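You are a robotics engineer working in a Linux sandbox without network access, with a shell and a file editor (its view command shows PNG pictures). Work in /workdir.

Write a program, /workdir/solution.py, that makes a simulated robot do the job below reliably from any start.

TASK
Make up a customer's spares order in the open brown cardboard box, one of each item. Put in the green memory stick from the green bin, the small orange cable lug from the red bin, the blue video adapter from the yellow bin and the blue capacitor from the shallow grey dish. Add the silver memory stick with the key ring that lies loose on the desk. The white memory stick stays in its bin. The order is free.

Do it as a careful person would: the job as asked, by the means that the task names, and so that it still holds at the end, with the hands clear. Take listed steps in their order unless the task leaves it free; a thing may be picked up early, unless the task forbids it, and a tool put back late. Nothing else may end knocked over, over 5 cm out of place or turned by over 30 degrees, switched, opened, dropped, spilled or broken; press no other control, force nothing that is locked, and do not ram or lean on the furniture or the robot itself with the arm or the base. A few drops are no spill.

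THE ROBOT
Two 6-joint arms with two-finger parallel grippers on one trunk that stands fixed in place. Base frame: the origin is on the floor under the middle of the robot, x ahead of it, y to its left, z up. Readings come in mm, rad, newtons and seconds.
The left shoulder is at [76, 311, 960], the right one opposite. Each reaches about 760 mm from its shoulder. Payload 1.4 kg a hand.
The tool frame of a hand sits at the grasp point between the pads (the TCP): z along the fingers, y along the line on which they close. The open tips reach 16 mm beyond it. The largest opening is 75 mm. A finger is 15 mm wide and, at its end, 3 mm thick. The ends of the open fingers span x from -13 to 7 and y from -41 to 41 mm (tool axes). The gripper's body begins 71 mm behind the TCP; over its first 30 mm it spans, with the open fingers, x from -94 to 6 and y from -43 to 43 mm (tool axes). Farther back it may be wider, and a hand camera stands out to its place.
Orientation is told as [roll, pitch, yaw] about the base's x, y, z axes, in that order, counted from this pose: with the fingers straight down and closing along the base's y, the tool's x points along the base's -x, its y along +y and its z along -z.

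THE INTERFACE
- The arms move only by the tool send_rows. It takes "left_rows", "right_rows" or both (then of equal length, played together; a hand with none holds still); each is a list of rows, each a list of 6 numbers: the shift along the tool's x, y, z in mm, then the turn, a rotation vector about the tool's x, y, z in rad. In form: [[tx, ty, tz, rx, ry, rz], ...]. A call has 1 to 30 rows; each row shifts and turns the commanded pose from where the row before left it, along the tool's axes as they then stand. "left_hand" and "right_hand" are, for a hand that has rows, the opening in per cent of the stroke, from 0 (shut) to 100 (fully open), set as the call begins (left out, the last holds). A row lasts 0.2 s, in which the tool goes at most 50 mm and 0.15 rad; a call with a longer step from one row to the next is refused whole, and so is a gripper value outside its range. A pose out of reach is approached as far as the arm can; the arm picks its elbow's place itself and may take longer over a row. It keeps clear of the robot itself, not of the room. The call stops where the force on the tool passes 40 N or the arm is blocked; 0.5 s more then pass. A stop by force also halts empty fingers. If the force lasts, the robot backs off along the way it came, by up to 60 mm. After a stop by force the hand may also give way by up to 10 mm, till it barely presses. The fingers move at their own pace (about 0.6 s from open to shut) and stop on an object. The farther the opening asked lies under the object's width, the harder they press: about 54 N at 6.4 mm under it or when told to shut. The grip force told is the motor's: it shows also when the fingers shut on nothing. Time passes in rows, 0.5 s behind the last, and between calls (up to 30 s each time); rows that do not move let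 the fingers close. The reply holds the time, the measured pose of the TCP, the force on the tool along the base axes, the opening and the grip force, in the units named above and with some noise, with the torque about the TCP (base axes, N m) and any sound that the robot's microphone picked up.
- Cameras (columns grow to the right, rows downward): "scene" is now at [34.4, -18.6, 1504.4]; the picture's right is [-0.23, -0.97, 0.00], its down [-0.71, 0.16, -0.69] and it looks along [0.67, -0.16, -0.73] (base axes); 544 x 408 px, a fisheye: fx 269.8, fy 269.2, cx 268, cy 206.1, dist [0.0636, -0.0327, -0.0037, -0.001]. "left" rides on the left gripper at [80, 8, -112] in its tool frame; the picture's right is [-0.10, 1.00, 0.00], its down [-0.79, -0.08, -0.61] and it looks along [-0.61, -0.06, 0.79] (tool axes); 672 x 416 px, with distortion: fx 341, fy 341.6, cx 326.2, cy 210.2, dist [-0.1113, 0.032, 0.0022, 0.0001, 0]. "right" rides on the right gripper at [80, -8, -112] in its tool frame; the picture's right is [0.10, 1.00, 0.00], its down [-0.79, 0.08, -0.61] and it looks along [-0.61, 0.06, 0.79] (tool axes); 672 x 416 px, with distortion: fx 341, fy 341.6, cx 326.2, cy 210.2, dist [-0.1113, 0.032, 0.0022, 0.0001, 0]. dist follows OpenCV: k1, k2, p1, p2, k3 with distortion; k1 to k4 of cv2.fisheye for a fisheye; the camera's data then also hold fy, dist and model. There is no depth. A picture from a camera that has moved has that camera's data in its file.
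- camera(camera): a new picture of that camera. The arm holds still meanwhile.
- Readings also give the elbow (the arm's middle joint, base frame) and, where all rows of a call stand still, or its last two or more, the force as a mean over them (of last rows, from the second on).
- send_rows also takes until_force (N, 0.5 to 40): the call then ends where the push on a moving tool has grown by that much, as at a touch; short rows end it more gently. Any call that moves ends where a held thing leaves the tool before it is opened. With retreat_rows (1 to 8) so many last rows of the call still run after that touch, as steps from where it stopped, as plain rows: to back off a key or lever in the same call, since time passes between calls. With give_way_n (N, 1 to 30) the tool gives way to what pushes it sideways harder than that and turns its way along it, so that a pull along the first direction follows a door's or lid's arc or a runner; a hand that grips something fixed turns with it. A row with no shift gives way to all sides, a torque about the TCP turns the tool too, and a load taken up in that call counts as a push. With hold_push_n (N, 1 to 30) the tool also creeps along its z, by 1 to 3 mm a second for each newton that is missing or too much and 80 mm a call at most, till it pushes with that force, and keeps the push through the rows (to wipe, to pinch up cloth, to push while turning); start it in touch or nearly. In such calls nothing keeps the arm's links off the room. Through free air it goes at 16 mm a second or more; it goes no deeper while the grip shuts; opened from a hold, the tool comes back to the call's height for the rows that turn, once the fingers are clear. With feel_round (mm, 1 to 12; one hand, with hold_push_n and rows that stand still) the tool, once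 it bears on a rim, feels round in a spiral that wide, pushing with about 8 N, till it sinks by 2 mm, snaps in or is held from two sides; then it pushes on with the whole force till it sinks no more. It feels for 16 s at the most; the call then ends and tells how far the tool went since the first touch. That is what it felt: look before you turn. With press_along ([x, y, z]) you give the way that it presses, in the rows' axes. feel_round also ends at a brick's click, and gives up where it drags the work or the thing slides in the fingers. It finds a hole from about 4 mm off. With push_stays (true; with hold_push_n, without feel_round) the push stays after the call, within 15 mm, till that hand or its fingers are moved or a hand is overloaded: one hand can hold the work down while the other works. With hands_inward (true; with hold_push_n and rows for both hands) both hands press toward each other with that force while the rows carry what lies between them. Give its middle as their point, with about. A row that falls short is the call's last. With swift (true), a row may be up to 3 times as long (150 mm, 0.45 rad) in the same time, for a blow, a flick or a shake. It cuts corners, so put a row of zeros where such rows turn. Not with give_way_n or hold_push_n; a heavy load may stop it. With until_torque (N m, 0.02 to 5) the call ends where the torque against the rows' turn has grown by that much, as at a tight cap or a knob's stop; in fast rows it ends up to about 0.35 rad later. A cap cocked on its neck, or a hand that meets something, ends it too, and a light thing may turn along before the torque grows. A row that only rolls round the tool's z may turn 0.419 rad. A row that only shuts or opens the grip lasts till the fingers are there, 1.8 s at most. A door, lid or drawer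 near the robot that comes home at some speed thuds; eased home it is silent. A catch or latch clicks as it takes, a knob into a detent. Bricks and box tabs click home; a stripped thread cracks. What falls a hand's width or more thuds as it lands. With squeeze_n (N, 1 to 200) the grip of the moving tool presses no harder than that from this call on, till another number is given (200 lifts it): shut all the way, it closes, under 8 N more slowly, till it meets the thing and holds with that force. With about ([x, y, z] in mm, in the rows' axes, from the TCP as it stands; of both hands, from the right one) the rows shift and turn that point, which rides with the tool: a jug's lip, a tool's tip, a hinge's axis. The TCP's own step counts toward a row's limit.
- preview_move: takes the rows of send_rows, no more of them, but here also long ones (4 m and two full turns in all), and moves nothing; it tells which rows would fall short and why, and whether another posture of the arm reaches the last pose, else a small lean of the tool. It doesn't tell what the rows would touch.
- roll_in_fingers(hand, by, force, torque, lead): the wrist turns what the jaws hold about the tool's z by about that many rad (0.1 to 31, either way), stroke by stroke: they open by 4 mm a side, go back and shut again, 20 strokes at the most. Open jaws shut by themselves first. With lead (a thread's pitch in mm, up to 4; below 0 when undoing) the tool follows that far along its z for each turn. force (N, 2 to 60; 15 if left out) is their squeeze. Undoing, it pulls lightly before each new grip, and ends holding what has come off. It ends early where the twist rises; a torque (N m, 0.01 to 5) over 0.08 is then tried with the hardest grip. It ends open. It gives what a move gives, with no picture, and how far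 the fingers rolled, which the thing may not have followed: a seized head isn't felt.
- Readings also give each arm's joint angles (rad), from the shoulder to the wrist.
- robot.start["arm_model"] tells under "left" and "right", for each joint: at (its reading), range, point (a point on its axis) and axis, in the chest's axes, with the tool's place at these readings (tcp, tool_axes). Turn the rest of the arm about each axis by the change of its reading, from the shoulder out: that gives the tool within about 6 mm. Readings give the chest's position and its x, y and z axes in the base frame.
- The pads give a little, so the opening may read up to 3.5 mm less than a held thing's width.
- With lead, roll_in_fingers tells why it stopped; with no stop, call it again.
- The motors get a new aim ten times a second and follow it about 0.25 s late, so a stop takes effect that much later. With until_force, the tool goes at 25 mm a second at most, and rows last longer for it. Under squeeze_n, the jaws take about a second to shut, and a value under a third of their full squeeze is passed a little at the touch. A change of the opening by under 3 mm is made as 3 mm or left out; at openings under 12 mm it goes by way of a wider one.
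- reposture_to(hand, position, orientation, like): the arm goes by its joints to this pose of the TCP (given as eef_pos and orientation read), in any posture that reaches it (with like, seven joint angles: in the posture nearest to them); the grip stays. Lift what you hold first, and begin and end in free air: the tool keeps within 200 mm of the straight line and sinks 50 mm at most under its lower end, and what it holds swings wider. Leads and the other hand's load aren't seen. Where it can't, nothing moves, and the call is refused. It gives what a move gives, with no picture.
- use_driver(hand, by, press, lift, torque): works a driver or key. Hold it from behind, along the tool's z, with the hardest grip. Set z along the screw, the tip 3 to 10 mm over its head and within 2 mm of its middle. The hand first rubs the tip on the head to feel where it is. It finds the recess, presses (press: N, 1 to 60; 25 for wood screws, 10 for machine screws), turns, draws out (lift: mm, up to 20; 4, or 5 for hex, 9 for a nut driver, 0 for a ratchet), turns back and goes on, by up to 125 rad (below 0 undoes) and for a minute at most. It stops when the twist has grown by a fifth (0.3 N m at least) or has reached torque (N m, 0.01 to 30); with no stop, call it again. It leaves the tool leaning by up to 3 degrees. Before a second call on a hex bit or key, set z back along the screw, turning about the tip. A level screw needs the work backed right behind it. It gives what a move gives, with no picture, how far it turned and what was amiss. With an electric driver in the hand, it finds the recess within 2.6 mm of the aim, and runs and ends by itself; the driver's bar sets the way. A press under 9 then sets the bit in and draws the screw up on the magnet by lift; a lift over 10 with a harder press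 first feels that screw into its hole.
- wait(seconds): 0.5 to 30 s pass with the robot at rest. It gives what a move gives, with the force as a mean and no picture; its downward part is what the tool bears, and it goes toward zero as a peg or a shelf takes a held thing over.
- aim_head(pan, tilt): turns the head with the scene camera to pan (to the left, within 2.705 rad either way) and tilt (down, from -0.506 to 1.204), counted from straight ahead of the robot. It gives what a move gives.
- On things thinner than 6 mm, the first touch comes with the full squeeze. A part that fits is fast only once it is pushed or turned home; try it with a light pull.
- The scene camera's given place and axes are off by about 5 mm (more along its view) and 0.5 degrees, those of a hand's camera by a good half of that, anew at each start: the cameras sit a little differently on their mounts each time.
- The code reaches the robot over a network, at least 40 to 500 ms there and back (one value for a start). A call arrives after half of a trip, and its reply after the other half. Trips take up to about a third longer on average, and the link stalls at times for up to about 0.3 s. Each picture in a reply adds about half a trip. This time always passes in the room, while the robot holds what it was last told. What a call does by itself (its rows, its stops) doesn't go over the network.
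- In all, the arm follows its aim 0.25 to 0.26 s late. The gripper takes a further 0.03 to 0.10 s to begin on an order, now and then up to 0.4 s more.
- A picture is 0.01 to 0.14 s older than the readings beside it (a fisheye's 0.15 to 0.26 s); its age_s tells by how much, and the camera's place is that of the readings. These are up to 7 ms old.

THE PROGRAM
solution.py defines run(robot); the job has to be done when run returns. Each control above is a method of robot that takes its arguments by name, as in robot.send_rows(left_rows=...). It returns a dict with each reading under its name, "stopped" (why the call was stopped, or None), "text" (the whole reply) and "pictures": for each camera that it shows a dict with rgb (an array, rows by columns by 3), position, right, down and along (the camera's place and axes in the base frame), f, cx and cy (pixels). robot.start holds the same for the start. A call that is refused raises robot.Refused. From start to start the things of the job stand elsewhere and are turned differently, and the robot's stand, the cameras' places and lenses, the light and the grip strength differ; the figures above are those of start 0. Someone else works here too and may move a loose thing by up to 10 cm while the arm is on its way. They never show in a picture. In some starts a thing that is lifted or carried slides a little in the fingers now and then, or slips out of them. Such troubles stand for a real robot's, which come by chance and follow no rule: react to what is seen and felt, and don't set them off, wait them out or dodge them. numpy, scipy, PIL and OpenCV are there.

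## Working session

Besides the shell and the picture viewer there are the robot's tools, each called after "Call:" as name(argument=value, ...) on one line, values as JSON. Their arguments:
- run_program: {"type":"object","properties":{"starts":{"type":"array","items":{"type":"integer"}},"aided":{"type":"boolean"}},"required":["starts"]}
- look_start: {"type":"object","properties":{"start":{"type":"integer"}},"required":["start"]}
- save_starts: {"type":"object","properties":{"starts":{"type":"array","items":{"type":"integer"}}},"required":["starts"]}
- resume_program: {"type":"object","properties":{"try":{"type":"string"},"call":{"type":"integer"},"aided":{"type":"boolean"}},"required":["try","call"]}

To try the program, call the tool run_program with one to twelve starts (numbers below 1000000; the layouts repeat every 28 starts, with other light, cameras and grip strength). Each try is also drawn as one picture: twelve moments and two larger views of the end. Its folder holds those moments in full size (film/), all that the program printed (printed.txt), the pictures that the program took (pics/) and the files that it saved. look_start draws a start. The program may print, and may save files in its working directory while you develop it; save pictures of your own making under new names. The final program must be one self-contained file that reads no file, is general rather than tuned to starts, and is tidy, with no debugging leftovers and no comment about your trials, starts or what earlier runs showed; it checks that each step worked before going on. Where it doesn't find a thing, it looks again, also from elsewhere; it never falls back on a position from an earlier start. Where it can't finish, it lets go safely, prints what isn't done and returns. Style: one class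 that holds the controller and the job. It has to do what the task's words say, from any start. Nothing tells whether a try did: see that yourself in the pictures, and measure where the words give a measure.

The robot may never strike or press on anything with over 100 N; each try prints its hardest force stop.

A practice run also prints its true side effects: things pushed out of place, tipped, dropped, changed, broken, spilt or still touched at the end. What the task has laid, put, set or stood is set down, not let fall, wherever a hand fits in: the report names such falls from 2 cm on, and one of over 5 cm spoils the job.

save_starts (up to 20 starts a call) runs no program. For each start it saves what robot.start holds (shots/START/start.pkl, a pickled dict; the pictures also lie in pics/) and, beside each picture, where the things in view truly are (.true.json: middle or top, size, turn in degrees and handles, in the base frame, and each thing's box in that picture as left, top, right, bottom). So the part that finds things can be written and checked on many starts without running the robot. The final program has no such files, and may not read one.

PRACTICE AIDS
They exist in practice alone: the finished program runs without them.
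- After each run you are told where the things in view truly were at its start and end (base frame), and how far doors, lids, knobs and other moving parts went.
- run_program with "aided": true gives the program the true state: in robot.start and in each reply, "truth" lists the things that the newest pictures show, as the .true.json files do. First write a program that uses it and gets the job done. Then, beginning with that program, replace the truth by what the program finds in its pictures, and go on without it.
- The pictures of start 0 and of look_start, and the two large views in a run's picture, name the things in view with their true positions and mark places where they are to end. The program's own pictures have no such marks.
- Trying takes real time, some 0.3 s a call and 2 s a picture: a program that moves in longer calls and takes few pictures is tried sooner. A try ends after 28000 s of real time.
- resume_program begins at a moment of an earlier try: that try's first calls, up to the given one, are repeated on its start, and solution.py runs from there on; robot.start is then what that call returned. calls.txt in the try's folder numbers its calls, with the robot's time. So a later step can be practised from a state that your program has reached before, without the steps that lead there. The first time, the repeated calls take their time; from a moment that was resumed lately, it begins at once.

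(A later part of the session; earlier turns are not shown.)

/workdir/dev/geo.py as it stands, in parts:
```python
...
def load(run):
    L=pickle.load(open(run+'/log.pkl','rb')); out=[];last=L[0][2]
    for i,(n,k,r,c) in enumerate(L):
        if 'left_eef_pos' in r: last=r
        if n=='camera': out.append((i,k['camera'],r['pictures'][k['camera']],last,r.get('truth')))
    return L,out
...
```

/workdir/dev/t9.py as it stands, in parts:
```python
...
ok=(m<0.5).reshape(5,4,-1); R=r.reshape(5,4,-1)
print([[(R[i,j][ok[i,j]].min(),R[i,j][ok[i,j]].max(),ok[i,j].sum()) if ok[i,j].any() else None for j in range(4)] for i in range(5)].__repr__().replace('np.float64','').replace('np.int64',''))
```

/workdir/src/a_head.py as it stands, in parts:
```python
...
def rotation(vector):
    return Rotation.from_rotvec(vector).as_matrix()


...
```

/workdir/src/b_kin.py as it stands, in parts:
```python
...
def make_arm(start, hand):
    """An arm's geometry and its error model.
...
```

Call:
run_program(starts=[1,5,15,20], aided=true)

```text
start 1: the program ran to its end; ended at 263 s after 173 calls; force stops 0; side effects: none; picture: runs/008_start1/film.png
truly, at the start (base frame, mm): memory stick middle [440.0, 277.0, 768.0], turned -180.0 degrees; shipping box middle [470.0, 80.0, 795.0], turned -180.0 degrees; cable lug middle [620.0, 270.0, 769.0], turned -178.0 degrees; video adapter middle [430.0, -87.0, 771.0], turned -180.0 degrees; capacitor middle [430.0, -205.0, 776.0], turned -180.0 degrees; keyring memory stick middle [708.0, -144.0, 763.0], turned 24.0 degrees; untested bin middle [430.0, -90.0, 780.0], turned -180.0 degrees; passed bin middle [440.0, 290.0, 785.0], turned -180.0 degrees; parts dish middle [430.0, -205.0, 766.0], turned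 -180.0 degrees; memory stick middle [440.0, 357.0, 768.0], turned 180.0 degrees; failed bin middle [620.0, 300.0, 785.0], turned 180.0 degrees
truly, at the end (base frame, mm): memory stick middle [474.0, 98.0, 768.0], turned -166.0 degrees; shipping box middle [471.0, 80.0, 795.0], turned 180.0 degrees; cable lug middle [517.0, 126.0, 769.0], turned 69.0 degrees; video adapter middle [420.0, 55.0, 771.0], turned 145.0 degrees; keyring memory stick middle [505.0, 39.0, 767.0], turned -100.0 degrees; memory stick middle [440.0, 357.0, 768.0], turned -180.0 degrees; passed bin middle [440.0, 290.0, 785.0], turned -180.0 degrees; parts dish middle [431.0, -206.0, 766.0], turned -180.0 degrees; failed bin middle [620.0, 300.0, 785.0], turned -180.0 degrees
truly, parts that move: aluminium laptop power button slides from 0 (shut) to 2 (open) mm: -0 at the start, -0 to -0 on the way, -0 at the end
calls 173 time 263 cpu 19

start 5: the program ran to its end; ended at 246 s after 166 calls; force stops 0; side effects: none; picture: runs/008_start5/film.png
truly, at the start (base frame, mm): memory stick middle [440.0, 327.0, 768.0], turned -180.0 degrees; shipping box middle [470.0, 130.0, 795.0], turned -180.0 degrees; video adapter middle [430.0, -37.0, 771.0], turned -180.0 degrees; capacitor middle [430.0, -155.0, 776.0], turned -180.0 degrees; keyring memory stick middle [695.0, -4.0, 763.0], turned 108.0 degrees; parts dish middle [430.0, -155.0, 766.0], turned -180.0 degrees; untested bin middle [430.0, -40.0, 780.0], turned -180.0 degrees; memory stick middle [440.0, 407.0, 768.0], turned 180.0 degrees; passed bin middle [440.0, 340.0, 785.0], turned -180.0 degrees; aluminium laptop middle [600.0, -580.0, 770.0], turned -90.0 degrees
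truly, at the end (base frame, mm): memory stick middle [487.0, 162.0, 768.0], turned 103.0 degrees; shipping box middle [470.0, 132.0, 795.0], turned -179.0 degrees; cable lug middle [550.0, 99.0, 769.0], turned -97.0 degrees; video adapter middle [417.0, 142.0, 771.0], turned 94.0 degrees; keyring memory stick middle [480.0, 116.0, 767.0], turned 87.0 degrees; memory stick middle [440.0, 407.0, 768.0], turned -180.0 degrees; passed bin middle [440.0, 340.0, 785.0], turned -180.0 degrees; parts dish middle [431.0, -155.0, 766.0], turned 180.0 degrees; aluminium laptop middle [600.0, -580.0, 770.0], turned -90.0 degrees; failed bin middle [620.0, 350.0, 785.0], turned -180.0 degrees
calls 166 time 245 cpu 18

start 15: the program ran to its end; ended at 270 s after 176 calls; force stops 1, the hardest at 40 N; side effects: adapter is still touched; picture: runs/008_start15/film.png
truly, at the start (base frame, mm): memory stick middle [490.0, 327.0, 768.0], turned 180.0 degrees; shipping box middle [520.0, 130.0, 795.0], turned 180.0 degrees; cable lug middle [670.0, 320.0, 769.0], turned -178.0 degrees; video adapter middle [480.0, -37.0, 771.0], turned 180.0 degrees; capacitor middle [480.0, -155.0, 776.0], turned 180.0 degrees; keyring memory stick middle [657.0, -118.0, 763.0], turned -124.0 degrees; untested bin middle [480.0, -40.0, 780.0], turned 180.0 degrees; parts dish middle [480.0, -155.0, 766.0], turned 180.0 degrees; memory stick middle [490.0, 407.0, 768.0], turned 180.0 degrees; passed bin middle [490.0, 340.0, 785.0], turned 180.0 degrees
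truly, at the end (base frame, mm): memory stick middle [490.0, 327.0, 768.0], turned 180.0 degrees; shipping box middle [521.0, 127.0, 795.0], turned 179.0 degrees; cable lug middle [671.0, 320.0, 769.0], turned -178.0 degrees; video adapter middle [269.0, -444.0, 1011.0], turned 90.0 degrees; capacitor middle [470.0, -156.0, 776.0], turned 180.0 degrees; keyring memory stick middle [465.0, 99.0, 767.0], turned -55.0 degrees; memory stick middle [490.0, 407.0, 768.0], turned 180.0 degrees; passed bin middle [490.0, 340.0, 785.0], turned 180.0 degrees; parts dish middle [469.0, -156.0, 766.0], turned 180.0 degrees
truly, parts that move: aluminium laptop power button slides from 0 (shut) to 2 (open) mm: -0 at the start, -0 to -0 on the way, -0 at the end
71 the fingers missed the adapter
89 no place in the box can be reached with the adapter
89 no place in the box can be reached with the adapter
89 no place in the box can be reached with the adapter
89 no place in the box can be reached with the adapter
89 no place in the box can be reached with the adapter
123 the left arm stopped: stopped in row 6 (left hand): the force on the tool passed its limit at 40 N (the readings are from after the stop); the commanded pose is now the measured one
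154 the fingers missed the lug
174 the fingers missed the lug
calls 176 time 270 cpu 26

start 20: the program ran to its end; ended at 286 s after 188 calls; force stops 0; side effects: none; picture: runs/008_start20/film.png
truly, at the start (base frame, mm): memory stick middle [490.0, 277.0, 768.0], turned 180.0 degrees; shipping box middle [520.0, 80.0, 795.0], turned 180.0 degrees; cable lug middle [670.0, 270.0, 769.0], turned -178.0 degrees; video adapter middle [480.0, -87.0, 771.0], turned 180.0 degrees; capacitor middle [480.0, -205.0, 776.0], turned 180.0 degrees; keyring memory stick middle [748.0, -145.0, 763.0], turned 47.0 degrees; untested bin middle [480.0, -90.0, 780.0], turned 180.0 degrees; parts dish middle [480.0, -205.0, 766.0], turned 180.0 degrees; memory stick middle [490.0, 357.0, 768.0], turned 180.0 degrees; passed bin middle [490.0, 290.0, 785.0], turned 180.0 degrees
truly, at the end (base frame, mm): memory stick middle [464.0, 111.0, 768.0], turned -125.0 degrees; shipping box middle [520.0, 80.0, 795.0], turned 180.0 degrees; cable lug middle [562.0, 123.0, 769.0], turned 157.0 degrees; video adapter middle [426.0, -90.0, 771.0], turned 180.0 degrees; keyring memory stick middle [532.0, 50.0, 767.0], turned 80.0 degrees; memory stick middle [490.0, 357.0, 768.0], turned 180.0 degrees; passed bin middle [491.0, 290.0, 785.0], turned -180.0 degrees; parts dish middle [480.0, -205.0, 766.0], turned 180.0 degrees
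truly, parts that move: aluminium laptop power button slides from 0 (shut) to 2 (open) mm: -0 at the start, -0 to -0 on the way, -0 at the end
40 the fingers came down on something beside the key stick
85 the adapter can't be gripped where it lies
87 the adapter can't be gripped where it lies
89 the adapter can't be gripped where it lies
calls 188 time 286 cpu 23
```

```bash
cd /workdir && f(){ grep -v " fit \|   go " $1 | sed 's/np.float64//g;s/np.int64//g;s/array//g;s/err (.*0)$//' | cut -c1-230; }; echo S1; f runs/008_start1/notes.txt | head -24; echo S15;  f runs/008_start15/notes.txt | head -42; echo S20;  f runs/008_start20/notes.txt | head -52
```

```text
S1
5 t9 spot key stick (([ 687.2, -117.5,  760. ]), 114) 
13 t25 spot key stick (([ 685.5, -117.9,  760. ]), 114) 
13 t25 plan key stick {'position': ([ 694.8, -108.9,  774.8]), 'gap': (0), 'info': (([35. ,  0. , 16.2]), (-1), (-10.0), (87), ([ 615.1, -146.3,  760. ]), (180.55615002802628), (77.31620804686543))}
15 t30 spot key stick (([ 685.5, -117.9,  760. ]), 114) 
18 t33 spot key stick (([ 685.5, -117.9,  760. ]), 114) 
20 t34 spot key stick (([ 685.5, -117.9,  760. ]), 114) 
22 t37    touch [4.4 0.1 1.1] lag [ 7.1  0.8 16.2] [-2.9, -1.2, 1.7]
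27 t47 spot key stick (([ 584.8, -143.1,  760. ]), 111) 
27 t47 plan key stick {'position': ([ 585.4, -149.2,  776.5]), 'gap': (42.5), 'tilt': (35.0), 'skew': (-16.0), 'score': (26.4)}
29 t52 spot key stick (([ 588.2, -142.8,  760. ]), 110) 
31 t54 spot key stick (([ 588.5, -142.8,  760. ]), 110) 
33 t56 spot key stick (([ 588.5, -142.8,  760. ]), 110) 
35 t59    touch [-1.4 -0.9 -1.5] lag [ 0.4 -2.2 13.6] [-1.5, -1.1, 3.2]
35 t59 down key stick -1.5
38 t65 shut key stick 13.0
40 t68 plan release key stick {'position': ([533.9,  49.7, 780.5]), 'gap': (26.5), 'score': (23.5), 'tilt': (35.0), 'fall': (0.0), 'room': (22.6)}
48 t81    touch [2.3 1.8 1.1] lag [ 0.6  4.6 17.1] [0.6, 2.8, 2.5]
48 t81 set down key stick 1.1094987122943394 13.0
53 t87 spot key stick (([539.2,  49.1, 764. ]), -9) 
55 t90 spot adapter (([431.6, -84.8, 764. ]), -89) 
55 t90 plan adapter {'position': ([431.6, -87.4, 780.6]), 'gap': (46), 'tilt': (7.0), 'skew': (0.0), 'score': (35.1)}
57 t96 spot adapter (([431.4, -84.7, 764. ]), -90) 
60 t98 spot adapter (([431.3, -84.8, 764. ]), -90) 
62 t100 spot adapter (([431.3, -85. , 764. ]), -89) 
S15
5 t7 spot key stick (([ 694.6, -123. ,  760. ]), -32) 
13 t25 spot key stick (([ 690.4, -121.1,  760. ]), -33) 
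13 t25 plan key stick {'position': ([674.2, -91.6, 774.8]), 'gap': (0), 'info': (([35. ,  0. , 30.8]), (-1), (-30.0), (102), ([ 594.6, -149.5,  760. ]), (48.485407384585635), (73.70361065294708))}
15 t30 spot key stick (([ 690.4, -121.3,  760. ]), -33) 
18 t33 spot key stick (([ 690.4, -121.3,  760. ]), -33) 
20 t34 spot key stick (([ 690.4, -121.3,  760. ]), -33) 
22 t37    touch [3.1 0.7 0.5] lag [ 5.9 -0.4 15.3] [1.8, 0.2, 2.5]
27 t47 spot key stick (([ 634.3, -152. ,  760. ]), -19) 
27 t47 plan key stick {'position': ([ 621.7, -147.4,  777. ]), 'gap': (42.5), 'tilt': (25.0), 'skew': (0.0), 'score': (10.0)}
29 t50 spot key stick (([ 634.3, -152. ,  760. ]), -19) 
31 t52 spot key stick (([ 634.2, -152.1,  760. ]), -19) 
34 t54 spot key stick (([ 634.1, -152.1,  760. ]), -19) 
37 t58    touch [ 2.1  1.5 -0.4] lag [ 4.6  6.1 17.2] [5.5, 2.4, 2.6]
37 t58 down key stick -0.4
40 t64 shut key stick 13.2
42 t68 plan release key stick {'position': ([469.7, 125.9, 781. ]), 'gap': (26.5), 'score': (-2.5), 'tilt': (25.0), 'fall': (0.0), 'room': (5.8)}
50 t79    touch [3.  2.  0.6] lag [ 1.1  4.6 11.7] [6.1, 7.8, 3.4]
50 t79 set down key stick 0.5803308994363761 13.2
55 t84 spot key stick (([482.4, 133.8, 764. ]), 35) 
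57 t87 spot adapter (([479.5, -32.9, 764. ]), 270) 
57 t87 plan adapter {'position': ([479.5, -38.2, 780.5]), 'gap': (46), 'tilt': (35.0), 'skew': (0.0), 'score': (20.3)}
59 t92 spot adapter (([479.6, -32.9, 764. ]), 270) 
62 t94 spot adapter (([479.6, -32.8, 764. ]), 270) 
65 t97 spot adapter (([479.6, -32.7, 764. ]), 270) 
67 t100    touch [ 3.2 -0.2 -0.3] lag [ 4.2  0.2 13.6] [-5.5, -3.7, 3.9]
67 t100 down adapter -0.3
70 t107 shut adapter 0.0
71 t109 setback the fingers missed the adapter
74 t114 spot adapter (([451.8, -65.6, 764. ]), 268) 
74 t114 plan adapter {'position': ([451.8, -63.4, 780. ]), 'gap': (46), 'tilt': (0.0), 'skew': (0.0), 'score': (-37.3)}
76 t119 spot adapter (([451.6, -65.5, 764. ]), 268) 
78 t120 spot adapter (([451.6, -65.5, 764. ]), 268) 
82 t124 spot adapter (([451.7, -65.6, 764. ]), 268) 
84 t127    touch [ 4.3  3.  -0.2] lag [ 4.7  7.5 12.4] [0.8, 1.4, 4.4]
84 t127 down adapter -0.2
87 t133 shut adapter 17.4
89 t136 plan release adapter None
89 t136 setback no place in the box can be reached with the adapter
89 t136 plan release adapter None
89 t136 setback no place in the box can be reached with the adapter
89 t136 plan release adapter None
89 t136 setback no place in the box can be reached with the adapter
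S20
4 t6 spot key stick (([ 723.2, -140.8,  760. ]), 135) 
12 t24 spot key stick (([ 719.7, -140.6,  760. ]), 136) 
12 t24 plan key stick {'position': ([ 731.3, -131. ,  771.6]), 'gap': (0), 'info': (([55. , 15. , 13.6]), (-1), (-10.0), (102), ([ 632.4, -173. ,  760. ]), (204.77900632674462), (69.06221043868197))}
14 t29 spot key stick (([ 719.6, -140.6,  760. ]), 136) 
17 t32 spot key stick (([ 719.6, -140.6,  760. ]), 136) 
20 t35 spot key stick (([ 719.6, -140.6,  760. ]), 136) 
22 t38    touch [ 4.   0.5 -0.6] lag [ 4.2 -1.5 12.8] [-1.4, -0.7, 3.5]
27 t49 spot key stick (([ 621.3, -161.5,  760. ]), 144) 
27 t49 plan key stick {'position': ([ 615.8, -158.7,  776.5]), 'gap': (42.5), 'tilt': (35.0), 'skew': (8.0), 'score': (21.2)}
29 t52 spot key stick (([ 621.5, -161.5,  760. ]), 144) 
31 t54 spot key stick (([ 621.7, -161.6,  760. ]), 144) 
35 t58 spot key stick (([ 621.7, -161.6,  760. ]), 144) 
39 t64    touch [12.4  4.1 14.2] lag [14.7  7.3 39.5] [-14.3, -3.1, 8.4]
39 t64 down key stick 14.2
40 t67 setback the fingers came down on something beside the key stick
44 t72 spot key stick (([ 621.9, -162. ,  760. ]), 144) 
44 t72 plan key stick {'position': ([ 616.5, -159.2,  776.5]), 'gap': (42.5), 'tilt': (35.0), 'skew': (8.0), 'score': (21.2)}
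46 t75 spot key stick (([ 622.2, -162.1,  760. ]), 144) 
49 t78 spot key stick (([ 622.1, -162.1,  760. ]), 144) 
52 t81 spot key stick (([ 622.1, -162.1,  760. ]), 144) 
54 t84    touch [2.3 0.1 0.1] lag [ 5.5  4.7 13.2] [-3.2, -0.8, 3.4]
54 t84 down key stick 0.1
57 t90 shut key stick 13.1
59 t93 plan release key stick {'position': ([491.1,  39.4, 780.5]), 'gap': (26.5), 'score': (14.5), 'tilt': (35.0), 'fall': (0.0), 'room': (16.9)}
66 t104    touch [3.9 1.6 1.3] lag [ 2.   4.4 15. ] [2.0, 4.0, 3.5]
66 t104 set down key stick 1.3201108031207696 13.0
71 t110 spot key stick (([503.9,  37.1, 764. ]), 169) 
73 t113 spot adapter (([485.1, -93.5, 764. ]), 269) 
73 t113 plan adapter {'position': ([485. , -97.9, 781. ]), 'gap': (46), 'tilt': (25.0), 'skew': (0.0), 'score': (25.5)}
75 t118 spot adapter (([484.9, -93.5, 764. ]), 269) 
78 t121 spot adapter (([483.8, -91.4, 764. ]), 269) 
81 t124 spot adapter (([429.9, -94.5, 764. ]), 270) 
85 t130 spot adapter (([429.9, -94.9, 764. ]), 269) 
85 t130 plan adapter None
85 t130 setback the adapter can't be gripped where it lies
87 t132 spot adapter (([429.9, -95. , 764. ]), 269) 
87 t132 plan adapter None
87 t132 setback the adapter can't be gripped where it lies
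89 t134 spot adapter (([429.9, -95.1, 764. ]), 269) 
89 t134 plan adapter None
89 t134 setback the adapter can't be gripped where it lies
91 t137 spot capacitor (([ 483.6, -211.3,  764. ]), 179) 
91 t137 plan capacitor {'position': ([ 481.7, -214.4,  781. ]), 'gap': (44), 'tilt': (14.0), 'skew': (0.0), 'score': (25.2)}
93 t141 spot capacitor (([ 483.5, -211.5,  764. ]), 179) 
96 t144 spot capacitor (([ 483.4, -211.3,  764. ]), 179) 
99 t146 spot capacitor (([ 483.5, -211.4,  764. ]), 179) 
101 t150    touch [ 0.6 -2.4 -1. ] lag [ 3.  -1.4  9.7] [-1.3, -1.4, 3.0]
101 t150 down capacitor -1.0
104 t155 shut capacitor 15.2
106 t159 plan release capacitor {'position': ([450.9,  40.7, 781. ]), 'gap': (28), 'score': (15.7), 'tilt': (14.0), 'fall': (0.0), 'room': (13.2)}
115 t172    touch [ 1.4 -0.1  0.5] lag [-0.9  2.1 14.9] [2.9, 3.5, 2.9]
115 t172 set down capacitor 0.4550707185203464 15.0
```

```bash
cd /workdir && sed -n '/^27 /,/^57 /p' runs/008_start20/notes.txt | sed 's/np.float64//g;s/np.int64//g;s/array//g;s/err (.*0)$//' | cut -c1-200 | head -40; python3 - <<'EOF'
import pickle,numpy as np
L=pickle.load(open('/workdir/runs/008_start20/log.pkl','rb')); C=[e for e in L if e[0]!='note']
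for i in range(30,42):
    n,k,r=C[i]
    print(i,n,len(k.get('right_rows',[])),np.round(np.sum(k.get('right_rows',[[0]*6]),0),2),r.get('right_eef_pos'),r.get('right_force'),r.get('right_joint angles'),r.get('text','')[:0])
print(C[36][2]['text'])
EOF
```

```text
27 t49 fit right 164 0.94 [-0.5 -2.  -0.9] [ 0.  -0.2 -0.4] tips [ 2.  -2.8 -3. ] {}
27 t49 spot key stick (([ 621.3, -161.5,  760. ]), 144) 
27 t49 plan key stick {'position': ([ 615.8, -158.7,  776.5]), 'gap': (42.5), 'tilt': (35.0), 'skew': (8.0), 'score': (21.2)}
29 t52 fit right 33 0.79 [ 0.2 -1.2  0.6] [-0.  -0.1 -0.1] tips [ 2.  -2.8 -3. ] {}
29 t52 spot key stick (([ 621.5, -161.5,  760. ]), 144) 
30 t54    go 1 z832 [0.1 2.9 0.8] [-0.1 -0.3 -0.5] lag [-2.4  1.7  5.4] [-3.9, -1.0, 0.6] 43.0
31 t54 fit right 45 0.74 [-1.7 -1.2  0.1] [-0.  -0.1  0.2] tips [ 2.  -2.5 -3. ] {'box': (4, 18)}
31 t54 spot key stick (([ 621.7, -161.6,  760. ]), 144) 
34 t58    go 3 z800 [-0.2  0.6 -3.1] [-0.   0.   0.3] lag [-3.3  0.6 -5.6] [11.4, 4.3, -1.3] 43.0
35 t58 fit right 20 0.54 [ 0.1 -0.1  0. ] [0.1 0.1 0. ] tips [ 2.  -2.5 -3. ] {}
35 t58 spot key stick (([ 621.7, -161.6,  760. ]), 144) 
39 t64    touch [12.4  4.1 14.2] lag [14.7  7.3 39.5] [-14.3, -3.1, 8.4]
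39 t64 down key stick 14.2
40 t67 setback the fingers came down on something beside the key stick
42 t70    go 2 z889 [2.9 1.7 7. ] [ 0.3 -1.2 -0.2] lag [-1.6 -0.6 -6.2] [12.2, 5.5, 0.5] 43.0
44 t72 fit right 145 0.95 [ 0.5  3.7 -0. ] [-0.2  0.2  0.2] tips [ 2.  -2.5 -3. ] {}
44 t72 spot key stick (([ 621.9, -162. ,  760. ]), 144) 
44 t72 plan key stick {'position': ([ 616.5, -159.2,  776.5]), 'gap': (42.5), 'tilt': (35.0), 'skew': (8.0), 'score': (21.2)}
46 t75 fit right 36 0.84 [-1.  -1.8  0.2] [-0.   0.1 -0.1] tips [ 2.  -2.5 -3. ] {}
46 t75 spot key stick (([ 622.2, -162.1,  760. ]), 144) 
48 t78    go 2 z832 [2.2 0.5 0.4] [ 0.  -0.6  0.1] lag [-2.6  2.9  3.2] [-3.6, -0.8, 0.9] 43.0
49 t78 fit right 43 0.75 [-0.8  0.1 -0.4] [-0.  -0.2 -0. ] tips [ 2.  -2.5 -3. ] {'box': (2, 16)}
49 t78 spot key stick (([ 622.1, -162.1,  760. ]), 144) 
51 t81    go 2 z800 [-0.3 -1.  -0.1] [0.1 0.3 0.2] lag [-0.3  2.5  5.2] [-2.8, -0.2, 0.1] 43.0
52 t81 fit right 23 0.61 [ 0.  -0.1  0.1] [0.  0.1 0. ] tips [ 2.  -2.5 -3. ] {}
52 t81 spot key stick (([ 622.1, -162.1,  760. ]), 144) 
54 t84    touch [2.3 0.1 0.1] lag [ 5.5  4.7 13.2] [-3.2, -0.8, 3.4]
54 t84 down key stick 0.1
57 t90 shut key stick 13.1
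30 send_rows 3 [ 5.560e+00  7.300e+00  6.651e+01  1.000e-02 -0.000e+00  0.000e+00] [594.9, -143.3, 823.4] [-3.9, -1.0, 0.6] [0.351, 1.114, 0.0, 0.766, 0.935, 1.976, 0.791] 
31 camera 0 [0 0 0 0 0 0] None None None 
32 send_rows 2 [ 9.500e-01  1.220e+00  3.803e+01 -0.000e+00  1.000e-02 -0.000e+00] [613.9, -152.6, 786.8] [12.4, 5.2, -0.7] [0.325, 1.26, 0.0, 0.62, 0.923, 1.969, 0.761] 
33 send_rows 1 [ 2.55 -1.5  -2.09 -0.    0.01 -0.  ] [605.9, -153.6, 779.6] [-8.4, -2.7, -1.0] [0.323, 1.244, 0.0, 0.674, 0.909, 1.957, 0.757] 
34 send_rows 1 [-6.33  3.01 -4.94 -0.01 -0.02  0.01] [610.3, -151.8, 786.7] [11.4, 4.3, -1.3] [0.325, 1.234, 0.0, 0.672, 0.901, 1.958, 0.757] 
35 camera 0 [0 0 0 0 0 0] None None None 
36 send_rows 5 [ 1.97  0.94 26.47  0.   -0.    0.  ] [626.8, -154.8, 779.4] [1.9, 1.5, 1.9] [0.311, 1.319, 0.0, 0.538, 0.916, 1.957, 0.749] 
37 send_rows 4 [ 1.218e+01 -4.640e+00  1.254e+01  2.000e-02  2.000e-02 -1.000e-02] [621.8, -156.2, 769.8] [-1.2, 0.6, 4.1] [0.311, 1.292, 0.0, 0.628, 0.86, 1.957, 0.749] 
38 send_rows 2 [ 4.19 -1.13  5.92  0.01  0.01 -0.01] [617.2, -157.9, 761.9] [-10.0, -2.3, 4.6] [0.311, 1.36, 0.0, 0.513, 0.951, 1.957, 0.745] 
39 send_rows 1 [-0.19  2.53  4.58 -0.02 -0.01  0.01] [633.4, -152.5, 779.8] [-14.3, -3.1, 8.4] [0.311, 1.295, 0.0, 0.595, 0.843, 1.957, 0.747] 
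40 send_rows 8 [-27.77  13.05 -29.84  -0.05  -0.06   0.03] [633.0, -151.5, 777.7] [9.5, 2.3, -1.4] [0.311, 1.292, 0.0, 0.609, 0.831, 1.953, 0.745] 
41 send_rows 5 [-8.0600e+00 -6.2800e+00 -1.1304e+02  1.0000e-02 -0.0000e+00 -0.0000e+00] [578.8, -136.3, 864.4] [2.7, 0.6, -3.4] [0.374, 0.965, 0.0, 0.888, 0.935, 1.979, 0.805] 
time: 60.6
left_eef_pos: [253.2, 474.8, 1020.1]
left_orientation: [0.011, 0.002, 0.0]
left_force: [0.0, -1.2, 0.7]
left_ft_torque: [-0.01, -0.04, 0.02]
left_finger_gap: 75.0
left_grasp_force: 0.1
left_joint angles: [-0.63, 0.091, 0.0, 1.571, 1.475, 1.58, -0.63]
left_elbow: [95.8, 325.9, 1222.9]
right_eef_pos: [626.8, -154.8, 779.4]
right_orientation: [-0.014, -0.527, -0.508]
right_force: [1.9, 1.5, 1.9]
right_ft_torque: [-0.01, 0.03, -0.02]
right_finger_gap: 43.0
right_grasp_force: 0.1
right_joint angles: [0.311, 1.319, 0.0, 0.538, 0.916, 1.957, 0.749]
right_elbow: [323.0, -216.1, 1025.9]
right joints allow a turn about the tool's z of: [1.222, -0.175]
chest position: [0.1, -0.1, 960.0]
chest axes: [[1.0, 0.0, 0.0], [0.0, 1.0, 0.0], [0.0, 0.0, 1.0]]
head pan, tilt: [0.098, 0.949]
```

```bash
cd /workdir && cat > solution.py <<'EOF'
def run(robot):
    s=robot.start
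    print(s.get('right_eef_pos'),s.get('right_orientation'))
    robot.camera(camera='right'); robot.camera(camera='scene')
    for i in range(3):
        r=robot.wait(seconds=0.5); print(r['right_eef_pos'],r['right_orientation'],r['right_force'],r['right_joint angles'])
    robot.camera(camera='right')
EOF
sed -n 34,41p runs/008_start20/calls.txt
```

```text
34 58.2 s send_rows
35 58.4 s camera
36 60.6 s send_rows
37 62.2 s send_rows
38 63.5 s send_rows
39 64.4 s send_rows
40 66.7 s send_rows
41 68.5 s send_rows
```

Call:
resume_program(try="runs/008_start20", call=39)

```text
start 20: the program ran to its end; ended at 69 s after 6 calls; force stops 0; side effects: none; picture: runs/009_start20/film.png
truly, at the start (base frame, mm): memory stick middle [490.0, 277.0, 768.0], turned 180.0 degrees; shipping box middle [520.0, 80.0, 795.0], turned 180.0 degrees; cable lug middle [670.0, 270.0, 769.0], turned -178.0 degrees; video adapter middle [480.0, -87.0, 771.0], turned 180.0 degrees; capacitor middle [480.0, -205.0, 776.0], turned 180.0 degrees; keyring memory stick middle [748.0, -145.0, 763.0], turned 47.0 degrees; untested bin middle [480.0, -90.0, 780.0], turned 180.0 degrees; parts dish middle [480.0, -205.0, 766.0], turned 180.0 degrees; memory stick middle [490.0, 357.0, 768.0], turned 180.0 degrees; passed bin middle [490.0, 290.0, 785.0], turned 180.0 degrees
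truly, at the end (base frame, mm): memory stick middle [490.0, 277.0, 768.0], turned 180.0 degrees; shipping box middle [520.0, 80.0, 795.0], turned 180.0 degrees; video adapter middle [480.0, -87.0, 771.0], turned 180.0 degrees; keyring memory stick middle [651.0, -162.0, 763.0], turned 55.0 degrees; parts dish middle [480.0, -205.0, 766.0], turned 180.0 degrees; untested bin middle [480.0, -90.0, 780.0], turned 180.0 degrees; aluminium laptop power button middle [753.0, -476.0, 781.0], slid to -0.0 (shut 0.0, open 2.0); memory stick middle [490.0, 357.0, 768.0], turned 180.0 degrees; passed bin middle [490.0, 290.0, 785.0], turned 180.0 degrees
truly, parts that move: aluminium laptop power button slides from 0 (shut) to 2 (open) mm: -0 at the start, -0 to -0 on the way, -0 at the end
[633.5, -152.5, 779.8] [0.019, -0.555, -0.522]
[620.4, -156.5, 765.8] [-0.032, -0.513, -0.496] [-15.7, -4.6, 6.7] [0.311, 1.311, 0.0, 0.606, 0.878, 1.957, 0.747]
[620.4, -156.5, 765.8] [-0.032, -0.513, -0.496] [-15.6, -4.3, 6.6] [0.311, 1.311, 0.0, 0.604, 0.878, 1.957, 0.745]
[620.4, -156.5, 765.8] [-0.032, -0.513, -0.496] [-16.8, -4.4, 6.7] [0.311, 1.311, 0.0, 0.604, 0.878, 1.957, 0.745]
```

```bash
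cd /workdir && python3 - <<'EOF'
import pickle,numpy as np
L=pickle.load(open('/workdir/runs/008_start20/log.pkl','rb')); C=[e for e in L if e[0]!='note']
src='ROWS=%r\n'%[C[i][1]['right_rows'] for i in (32,33,36)]
src+='''
import numpy as np
def run(robot):
    for rows in ROWS[:2]+[[[0,0,-8,0,0,0]],[[0,0,8,0,0,0]]]:
        r=robot.send_rows(right_rows=rows); print('call',r['time'],r['right_eef_pos'],r['right_joint angles'])
        for i in range(5):
            p=robot.camera(camera='right'); q=p['pictures']['right']; print('   ',p.get('time'),q['position'],np.round(q['along'],3))
'''
open('solution.py','w').write(src)
EOF
```

```text
(no output)
```

Call:
resume_program(try="runs/008_start20", call=31)

```text
start 20: the program ran to its end; ended at 65 s after 24 calls; force stops 0; side effects: none; picture: runs/010_start20/film.png
truly, at the start (base frame, mm): memory stick middle [490.0, 277.0, 768.0], turned 180.0 degrees; shipping box middle [520.0, 80.0, 795.0], turned 180.0 degrees; cable lug middle [670.0, 270.0, 769.0], turned -178.0 degrees; video adapter middle [480.0, -87.0, 771.0], turned 180.0 degrees; capacitor middle [480.0, -205.0, 776.0], turned 180.0 degrees; keyring memory stick middle [748.0, -145.0, 763.0], turned 47.0 degrees; untested bin middle [480.0, -90.0, 780.0], turned 180.0 degrees; parts dish middle [480.0, -205.0, 766.0], turned 180.0 degrees; memory stick middle [490.0, 357.0, 768.0], turned 180.0 degrees; passed bin middle [490.0, 290.0, 785.0], turned 180.0 degrees
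truly, at the end (base frame, mm): memory stick middle [490.0, 277.0, 768.0], turned 180.0 degrees; shipping box middle [520.0, 80.0, 795.0], turned 180.0 degrees; video adapter middle [480.0, -87.0, 771.0], turned 180.0 degrees; keyring memory stick middle [651.0, -162.0, 763.0], turned 55.0 degrees; untested bin middle [480.0, -90.0, 780.0], turned 180.0 degrees; parts dish middle [480.0, -205.0, 766.0], turned 180.0 degrees; memory stick middle [490.0, 357.0, 768.0], turned 180.0 degrees; aluminium laptop power button middle [753.0, -476.0, 781.0], slid to -0.0 (shut 0.0, open 2.0); passed bin middle [490.0, 290.0, 785.0], turned 180.0 degrees
truly, parts that move: aluminium laptop power button slides from 0 (shut) to 2 (open) mm: -0 at the start, -0 to -0 on the way, -0 at the end
call 55.7 [611.7, -152.7, 788.3] [0.325, 1.258, 0.0, 0.62, 0.937, 1.967, 0.761]
    None [503.7 -95.8 847.6] [ 0.824 -0.411 -0.39 ]
    None [501.8 -96.5 845.5] [ 0.82  -0.412 -0.397]
    None [501.8 -96.5 845.5] [ 0.82  -0.412 -0.397]
    None [501.8 -96.5 845.5] [ 0.82  -0.412 -0.397]
    None [501.8 -96.6 845.5] [ 0.82  -0.412 -0.397]
call 58.2 [606.0, -153.9, 780.2] [0.323, 1.243, 0.0, 0.677, 0.908, 1.958, 0.756]
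    None [496.8 -98.7 841.1] [ 0.814 -0.408 -0.414]
    None [496.8 -98.7 841.1] [ 0.814 -0.408 -0.414]
    None [496.9 -98.7 841.1] [ 0.814 -0.408 -0.414]
    None [496.9 -98.7 841.1] [ 0.814 -0.408 -0.414]
    None [496.9 -98.7 841.2] [ 0.814 -0.408 -0.414]
call 60.8 [603.1, -152.9, 781.1] [0.326, 1.227, 0.0, 0.703, 0.901, 1.958, 0.757]
    None [493.9 -97.7 842.4] [ 0.814 -0.406 -0.416]
    None [493.9 -97.7 842.5] [ 0.814 -0.406 -0.417]
    None [493.9 -97.7 842.5] [ 0.814 -0.406 -0.416]
    None [493.9 -97.7 842.5] [ 0.814 -0.406 -0.416]
    None [493.9 -97.7 842.5] [ 0.814 -0.406 -0.416]
call 63.4 [607.3, -153.4, 783.3] [0.323, 1.239, 0.0, 0.672, 0.911, 1.957, 0.756]
    None [497.8 -98.  844.2] [ 0.816 -0.407 -0.41 ]
    None [497.8 -98.  844.2] [ 0.816 -0.407 -0.41 ]
    None [497.8 -98.  844.2] [ 0.816 -0.407 -0.41 ]
    None [497.9 -98.  844.2] [ 0.816 -0.407 -0.41 ]
    None [497.9 -98.  844.3] [ 0.816 -0.407 -0.41 ]
```

```bash
cd /workdir && python3 - <<'EOF'
import pickle,numpy as np
L=pickle.load(open('/workdir/runs/008_start20/log.pkl','rb')); C=[e for e in L if e[0]!='note']
src='ROWS=%r\n'%[C[i][1]['right_rows'] for i in (36,37,38,39)]
src+='''
import numpy as np
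def run(robot):
    for rows in ROWS:
        r=robot.send_rows(right_rows=rows); print('call',r['time'],r['right_eef_pos'],r['right_joint angles'],r['right_force'])
        for i in range(4):
            p=robot.camera(camera='right'); q=p['pictures']['right']; print('   ',q['position'],np.round(q['along'],3))
'''
open('solution.py','w').write(src)
EOF
```

```text
(no output)
```

Call:
resume_program(try="runs/008_start20", call=35)

```text
start 20: the program ran to its end; ended at 69 s after 20 calls; force stops 0; side effects: none; picture: runs/011_start20/film.png
truly, at the start (base frame, mm): memory stick middle [490.0, 277.0, 768.0], turned 180.0 degrees; shipping box middle [520.0, 80.0, 795.0], turned 180.0 degrees; cable lug middle [670.0, 270.0, 769.0], turned -178.0 degrees; video adapter middle [480.0, -87.0, 771.0], turned 180.0 degrees; capacitor middle [480.0, -205.0, 776.0], turned 180.0 degrees; keyring memory stick middle [748.0, -145.0, 763.0], turned 47.0 degrees; untested bin middle [480.0, -90.0, 780.0], turned 180.0 degrees; parts dish middle [480.0, -205.0, 766.0], turned 180.0 degrees; memory stick middle [490.0, 357.0, 768.0], turned 180.0 degrees; passed bin middle [490.0, 290.0, 785.0], turned 180.0 degrees
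truly, at the end (base frame, mm): memory stick middle [490.0, 277.0, 768.0], turned 180.0 degrees; shipping box middle [520.0, 80.0, 795.0], turned 180.0 degrees; video adapter middle [480.0, -87.0, 771.0], turned 180.0 degrees; keyring memory stick middle [651.0, -162.0, 763.0], turned 55.0 degrees; parts dish middle [480.0, -205.0, 766.0], turned 180.0 degrees; untested bin middle [480.0, -90.0, 780.0], turned 180.0 degrees; aluminium laptop power button middle [753.0, -476.0, 781.0], slid to -0.0 (shut 0.0, open 2.0); memory stick middle [490.0, 357.0, 768.0], turned 180.0 degrees; passed bin middle [490.0, 290.0, 785.0], turned 180.0 degrees
truly, parts that move: aluminium laptop power button slides from 0 (shut) to 2 (open) mm: -0 at the start, -0 to -0 on the way, -0 at the end
call 60.2 [618.9, -157.0, 772.1] [0.311, 1.325, 0.0, 0.548, 0.935, 1.957, 0.747] [-9.5, -2.0, 1.2]
    [514.4 -99.5 835.1] [ 0.831 -0.406 -0.381]
    [ 513.4 -100.   833.2] [ 0.829 -0.406 -0.384]
    [ 512.5 -100.4  831.1] [ 0.828 -0.407 -0.386]
    [ 512.4 -100.5  830.9] [ 0.828 -0.407 -0.387]
call 63.0 [619.8, -157.0, 765.6] [0.311, 1.321, 0.0, 0.581, 0.897, 1.957, 0.747] [-7.3, -1.8, 3.1]
    [ 509.6 -101.2  824.7] [ 0.822 -0.409 -0.396]
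    [ 509.7 -101.2  824.7] [ 0.822 -0.408 -0.396]
    [ 509.7 -101.3  824.7] [ 0.822 -0.408 -0.396]
    [ 509.7 -101.3  824.7] [ 0.822 -0.408 -0.396]
call 65.7 [615.1, -158.3, 758.0] [0.311, 1.367, 0.0, 0.517, 0.953, 1.958, 0.745] [-5.5, -1.6, 4.7]
    [ 510.7 -101.2  823.7] [ 0.818 -0.409 -0.403]
    [ 512.1 -100.5  824.7] [ 0.824 -0.407 -0.394]
    [ 512.1 -100.5  824.6] [ 0.824 -0.407 -0.394]
    [ 512.1 -100.5  824.6] [ 0.824 -0.407 -0.394]
call 67.8 [629.9, -153.3, 775.1] [0.312, 1.307, 0.0, 0.585, 0.859, 1.958, 0.742] [3.0, 1.6, 5.9]
    [515.  -99.8 828. ] [ 0.84  -0.4   -0.366]
    [ 509.7 -101.3  823.2] [ 0.828 -0.404 -0.388]
    [ 509.7 -101.3  823.3] [ 0.828 -0.404 -0.389]
    [ 509.7 -101.3  823.3] [ 0.828 -0.404 -0.389]
```

```bash
cd /workdir && cat > solution.py <<'EOF'
import numpy as np
def run(robot):
    Z=[0]*6
    def show(t,r): print(t,r['time'],r['right_eef_pos'],r['right_joint angles'][1:5],r['stopped'])
    for k in range(3):
        show('fwd',robot.send_rows(right_rows=[[-12,0,8,0,0,0]]))
        for n in (1,1,5,5): show('  zero%d'%n,robot.send_rows(right_rows=[Z]*n))
        show('  wait',robot.wait(seconds=0.5))
        show('  rot',robot.send_rows(right_rows=[[0,0,0,0.02,0.02,0]]))
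        show('  wait',robot.wait(seconds=0.5))
        show('  wait',robot.wait(seconds=0.5))
        show('  rot',robot.send_rows(right_rows=[[0,0,0,-0.02,-0.02,0],Z,Z,Z]))
        show('  wait',robot.wait(seconds=0.5))
EOF
```

```text
(no output)
```

Call:
resume_program(try="runs/008_start20", call=31)

```text
start 20: the program ran to its end; ended at 95 s after 33 calls; force stops 0; side effects: none; picture: runs/012_start20/film.png
truly, at the start (base frame, mm): memory stick middle [490.0, 277.0, 768.0], turned 180.0 degrees; shipping box middle [520.0, 80.0, 795.0], turned 180.0 degrees; cable lug middle [670.0, 270.0, 769.0], turned -178.0 degrees; video adapter middle [480.0, -87.0, 771.0], turned 180.0 degrees; capacitor middle [480.0, -205.0, 776.0], turned 180.0 degrees; keyring memory stick middle [748.0, -145.0, 763.0], turned 47.0 degrees; untested bin middle [480.0, -90.0, 780.0], turned 180.0 degrees; parts dish middle [480.0, -205.0, 766.0], turned 180.0 degrees; memory stick middle [490.0, 357.0, 768.0], turned 180.0 degrees; passed bin middle [490.0, 290.0, 785.0], turned 180.0 degrees
truly, at the end (base frame, mm): memory stick middle [490.0, 277.0, 768.0], turned 180.0 degrees; shipping box middle [520.0, 80.0, 795.0], turned 180.0 degrees; video adapter middle [479.0, -87.0, 771.0], turned 180.0 degrees; capacitor middle [480.0, -205.0, 776.0], turned 180.0 degrees; keyring memory stick middle [651.0, -162.0, 763.0], turned 55.0 degrees; parts dish middle [480.0, -205.0, 766.0], turned 180.0 degrees; untested bin middle [479.0, -90.0, 780.0], turned 180.0 degrees; aluminium laptop power button middle [753.0, -476.0, 781.0], slid to -0.0 (shut 0.0, open 2.0); memory stick middle [490.0, 357.0, 768.0], turned 180.0 degrees;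 passed bin middle [490.0, 290.0, 785.0], turned 180.0 degrees
truly, parts that move: aluminium laptop power button slides from 0 (shut) to 2 (open) mm: -0 at the start, -0 to -0 on the way, -0 at the end
fwd 55.4 [603.1, -152.4, 813.8] [1.204, 0.0, 0.623, 1.004] None
  zero1 56.3 [607.2, -151.2, 816.4] [1.204, 0.0, 0.613, 0.995] None
  zero1 57.3 [607.1, -151.3, 816.3] [1.204, 0.0, 0.613, 0.995] None
  zero5 59.0 [607.1, -151.4, 816.3] [1.204, 0.0, 0.614, 0.995] None
  zero5 60.7 [607.0, -151.4, 816.2] [1.204, 0.0, 0.614, 0.995] None
  wait 61.9 [607.0, -151.5, 816.1] [1.204, 0.0, 0.614, 0.995] None
  rot 62.9 [603.8, -153.0, 813.5] [1.318, 0.0, 0.391, 1.154] None
  wait 64.1 [600.9, -153.6, 802.3] [1.347, 0.0, 0.372, 1.164] None
  wait 65.4 [604.9, -152.4, 806.1] [1.34, 0.0, 0.374, 1.148] None
  rot 67.0 [614.2, -149.1, 826.6] [1.196, 0.0, 0.597, 0.986] None
  wait 68.3 [608.8, -151.1, 823.8] [1.194, 0.0, 0.607, 1.002] None
fwd 69.2 [623.2, -157.2, 823.1] [1.36, 0.0, 0.281, 1.145] None
  zero1 70.1 [625.1, -156.6, 825.8] [1.354, 0.0, 0.283, 1.138] None
  zero1 71.0 [621.5, -158.0, 822.1] [1.358, 0.0, 0.286, 1.15] None
  zero5 72.7 [622.8, -157.5, 824.7] [1.358, 0.0, 0.278, 1.15] None
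  zero5 74.4 [622.9, -157.5, 824.7] [1.36, 0.0, 0.276, 1.15] None
  wait 75.6 [623.0, -157.6, 824.7] [1.36, 0.0, 0.276, 1.15] None
  rot 76.5 [623.0, -157.6, 824.7] [1.36, 0.0, 0.276, 1.15] None
  wait 77.8 [623.0, -157.6, 824.7] [1.36, 0.0, 0.276, 1.15] None
  wait 79.0 [623.1, -157.6, 824.7] [1.36, 0.0, 0.276, 1.15] None
  rot 80.5 [620.6, -157.8, 813.6] [1.248, 0.0, 0.545, 0.986] None
  wait 81.7 [618.8, -158.7, 810.8] [1.248, 0.0, 0.553, 0.986] None
fwd 82.6 [627.5, -165.9, 814.0] [1.379, 0.0, 0.278, 1.122] None
  zero1 83.5 [626.1, -166.7, 804.0] [1.4, 0.0, 0.272, 1.121] None
  zero1 84.4 [627.5, -166.1, 805.0] [1.398, 0.0, 0.276, 1.114] None
  zero5 86.1 [625.6, -166.7, 802.4] [1.398, 0.0, 0.284, 1.114] None
  zero5 87.8 [625.7, -166.7, 802.5] [1.396, 0.0, 0.284, 1.114] None
  wait 89.0 [625.7, -166.8, 802.5] [1.396, 0.0, 0.284, 1.114] None
  rot 90.0 [625.7, -166.8, 802.6] [1.396, 0.0, 0.284, 1.114] None
  wait 91.2 [625.7, -166.8, 802.6] [1.396, 0.0, 0.284, 1.114] None
  wait 92.4 [624.2, -166.9, 803.0] [1.382, 0.0, 0.312, 1.107] None
  rot 93.9 [635.4, -163.4, 826.6] [1.201, 0.0, 0.607, 0.894] None
  wait 95.1 [632.1, -164.3, 821.9] [1.201, 0.0, 0.621, 0.894] None
```

```bash
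cd /workdir && cat > dev/t14.py <<'EOF'
import sys,time,pickle,glob
exec(''.join(open(f).read() for f in sorted(glob.glob('src/[a-e]*.py'))))
np.set_printoptions(precision=3,suppress=True,linewidth=200)
st=pickle.load(open('shots/20/start.pkl','rb')); arm=make_arm(st,'right')
print(arm['range'].T, arm['usable'].T, arm['at'])
P=arm['points']; ax=arm['axes'][2]
def flat(v): return v-arm['axes'][1]*(v@arm['axes'][1])
for e in np.arange(0.1,1.3,0.1):
    w=P[2]+rotation(ax*(e-arm['at'][2]))@(P[3]-P[2]); print('%.1f %.1f'%(e,np.linalg.norm(flat(w-P[1]))),end=' | ')
EOF
python3 dev/t14.py
```

```text
[[-2.583 -1.536  0.035 -1.536  0.035 -2.059]
 [ 3.019  2.059  3.054  1.536  3.107  2.059]] [[-2.383 -1.436  0.455 -1.416  0.235 -1.939]
 [ 2.819  1.959  2.704  1.416  2.907  1.939]] [0.505 0.221 1.416 1.513 1.577 0.5  ]
0.1 515.0 | 0.2 516.2 | 0.3 516.1 | 0.4 514.7 | 0.5 512.0 | 0.6 508.0 | 0.7 502.7 | 0.8 496.2 | 0.9 488.5 | 1.0 479.5 | 1.1 469.3 | 1.2 458.0 | 
```

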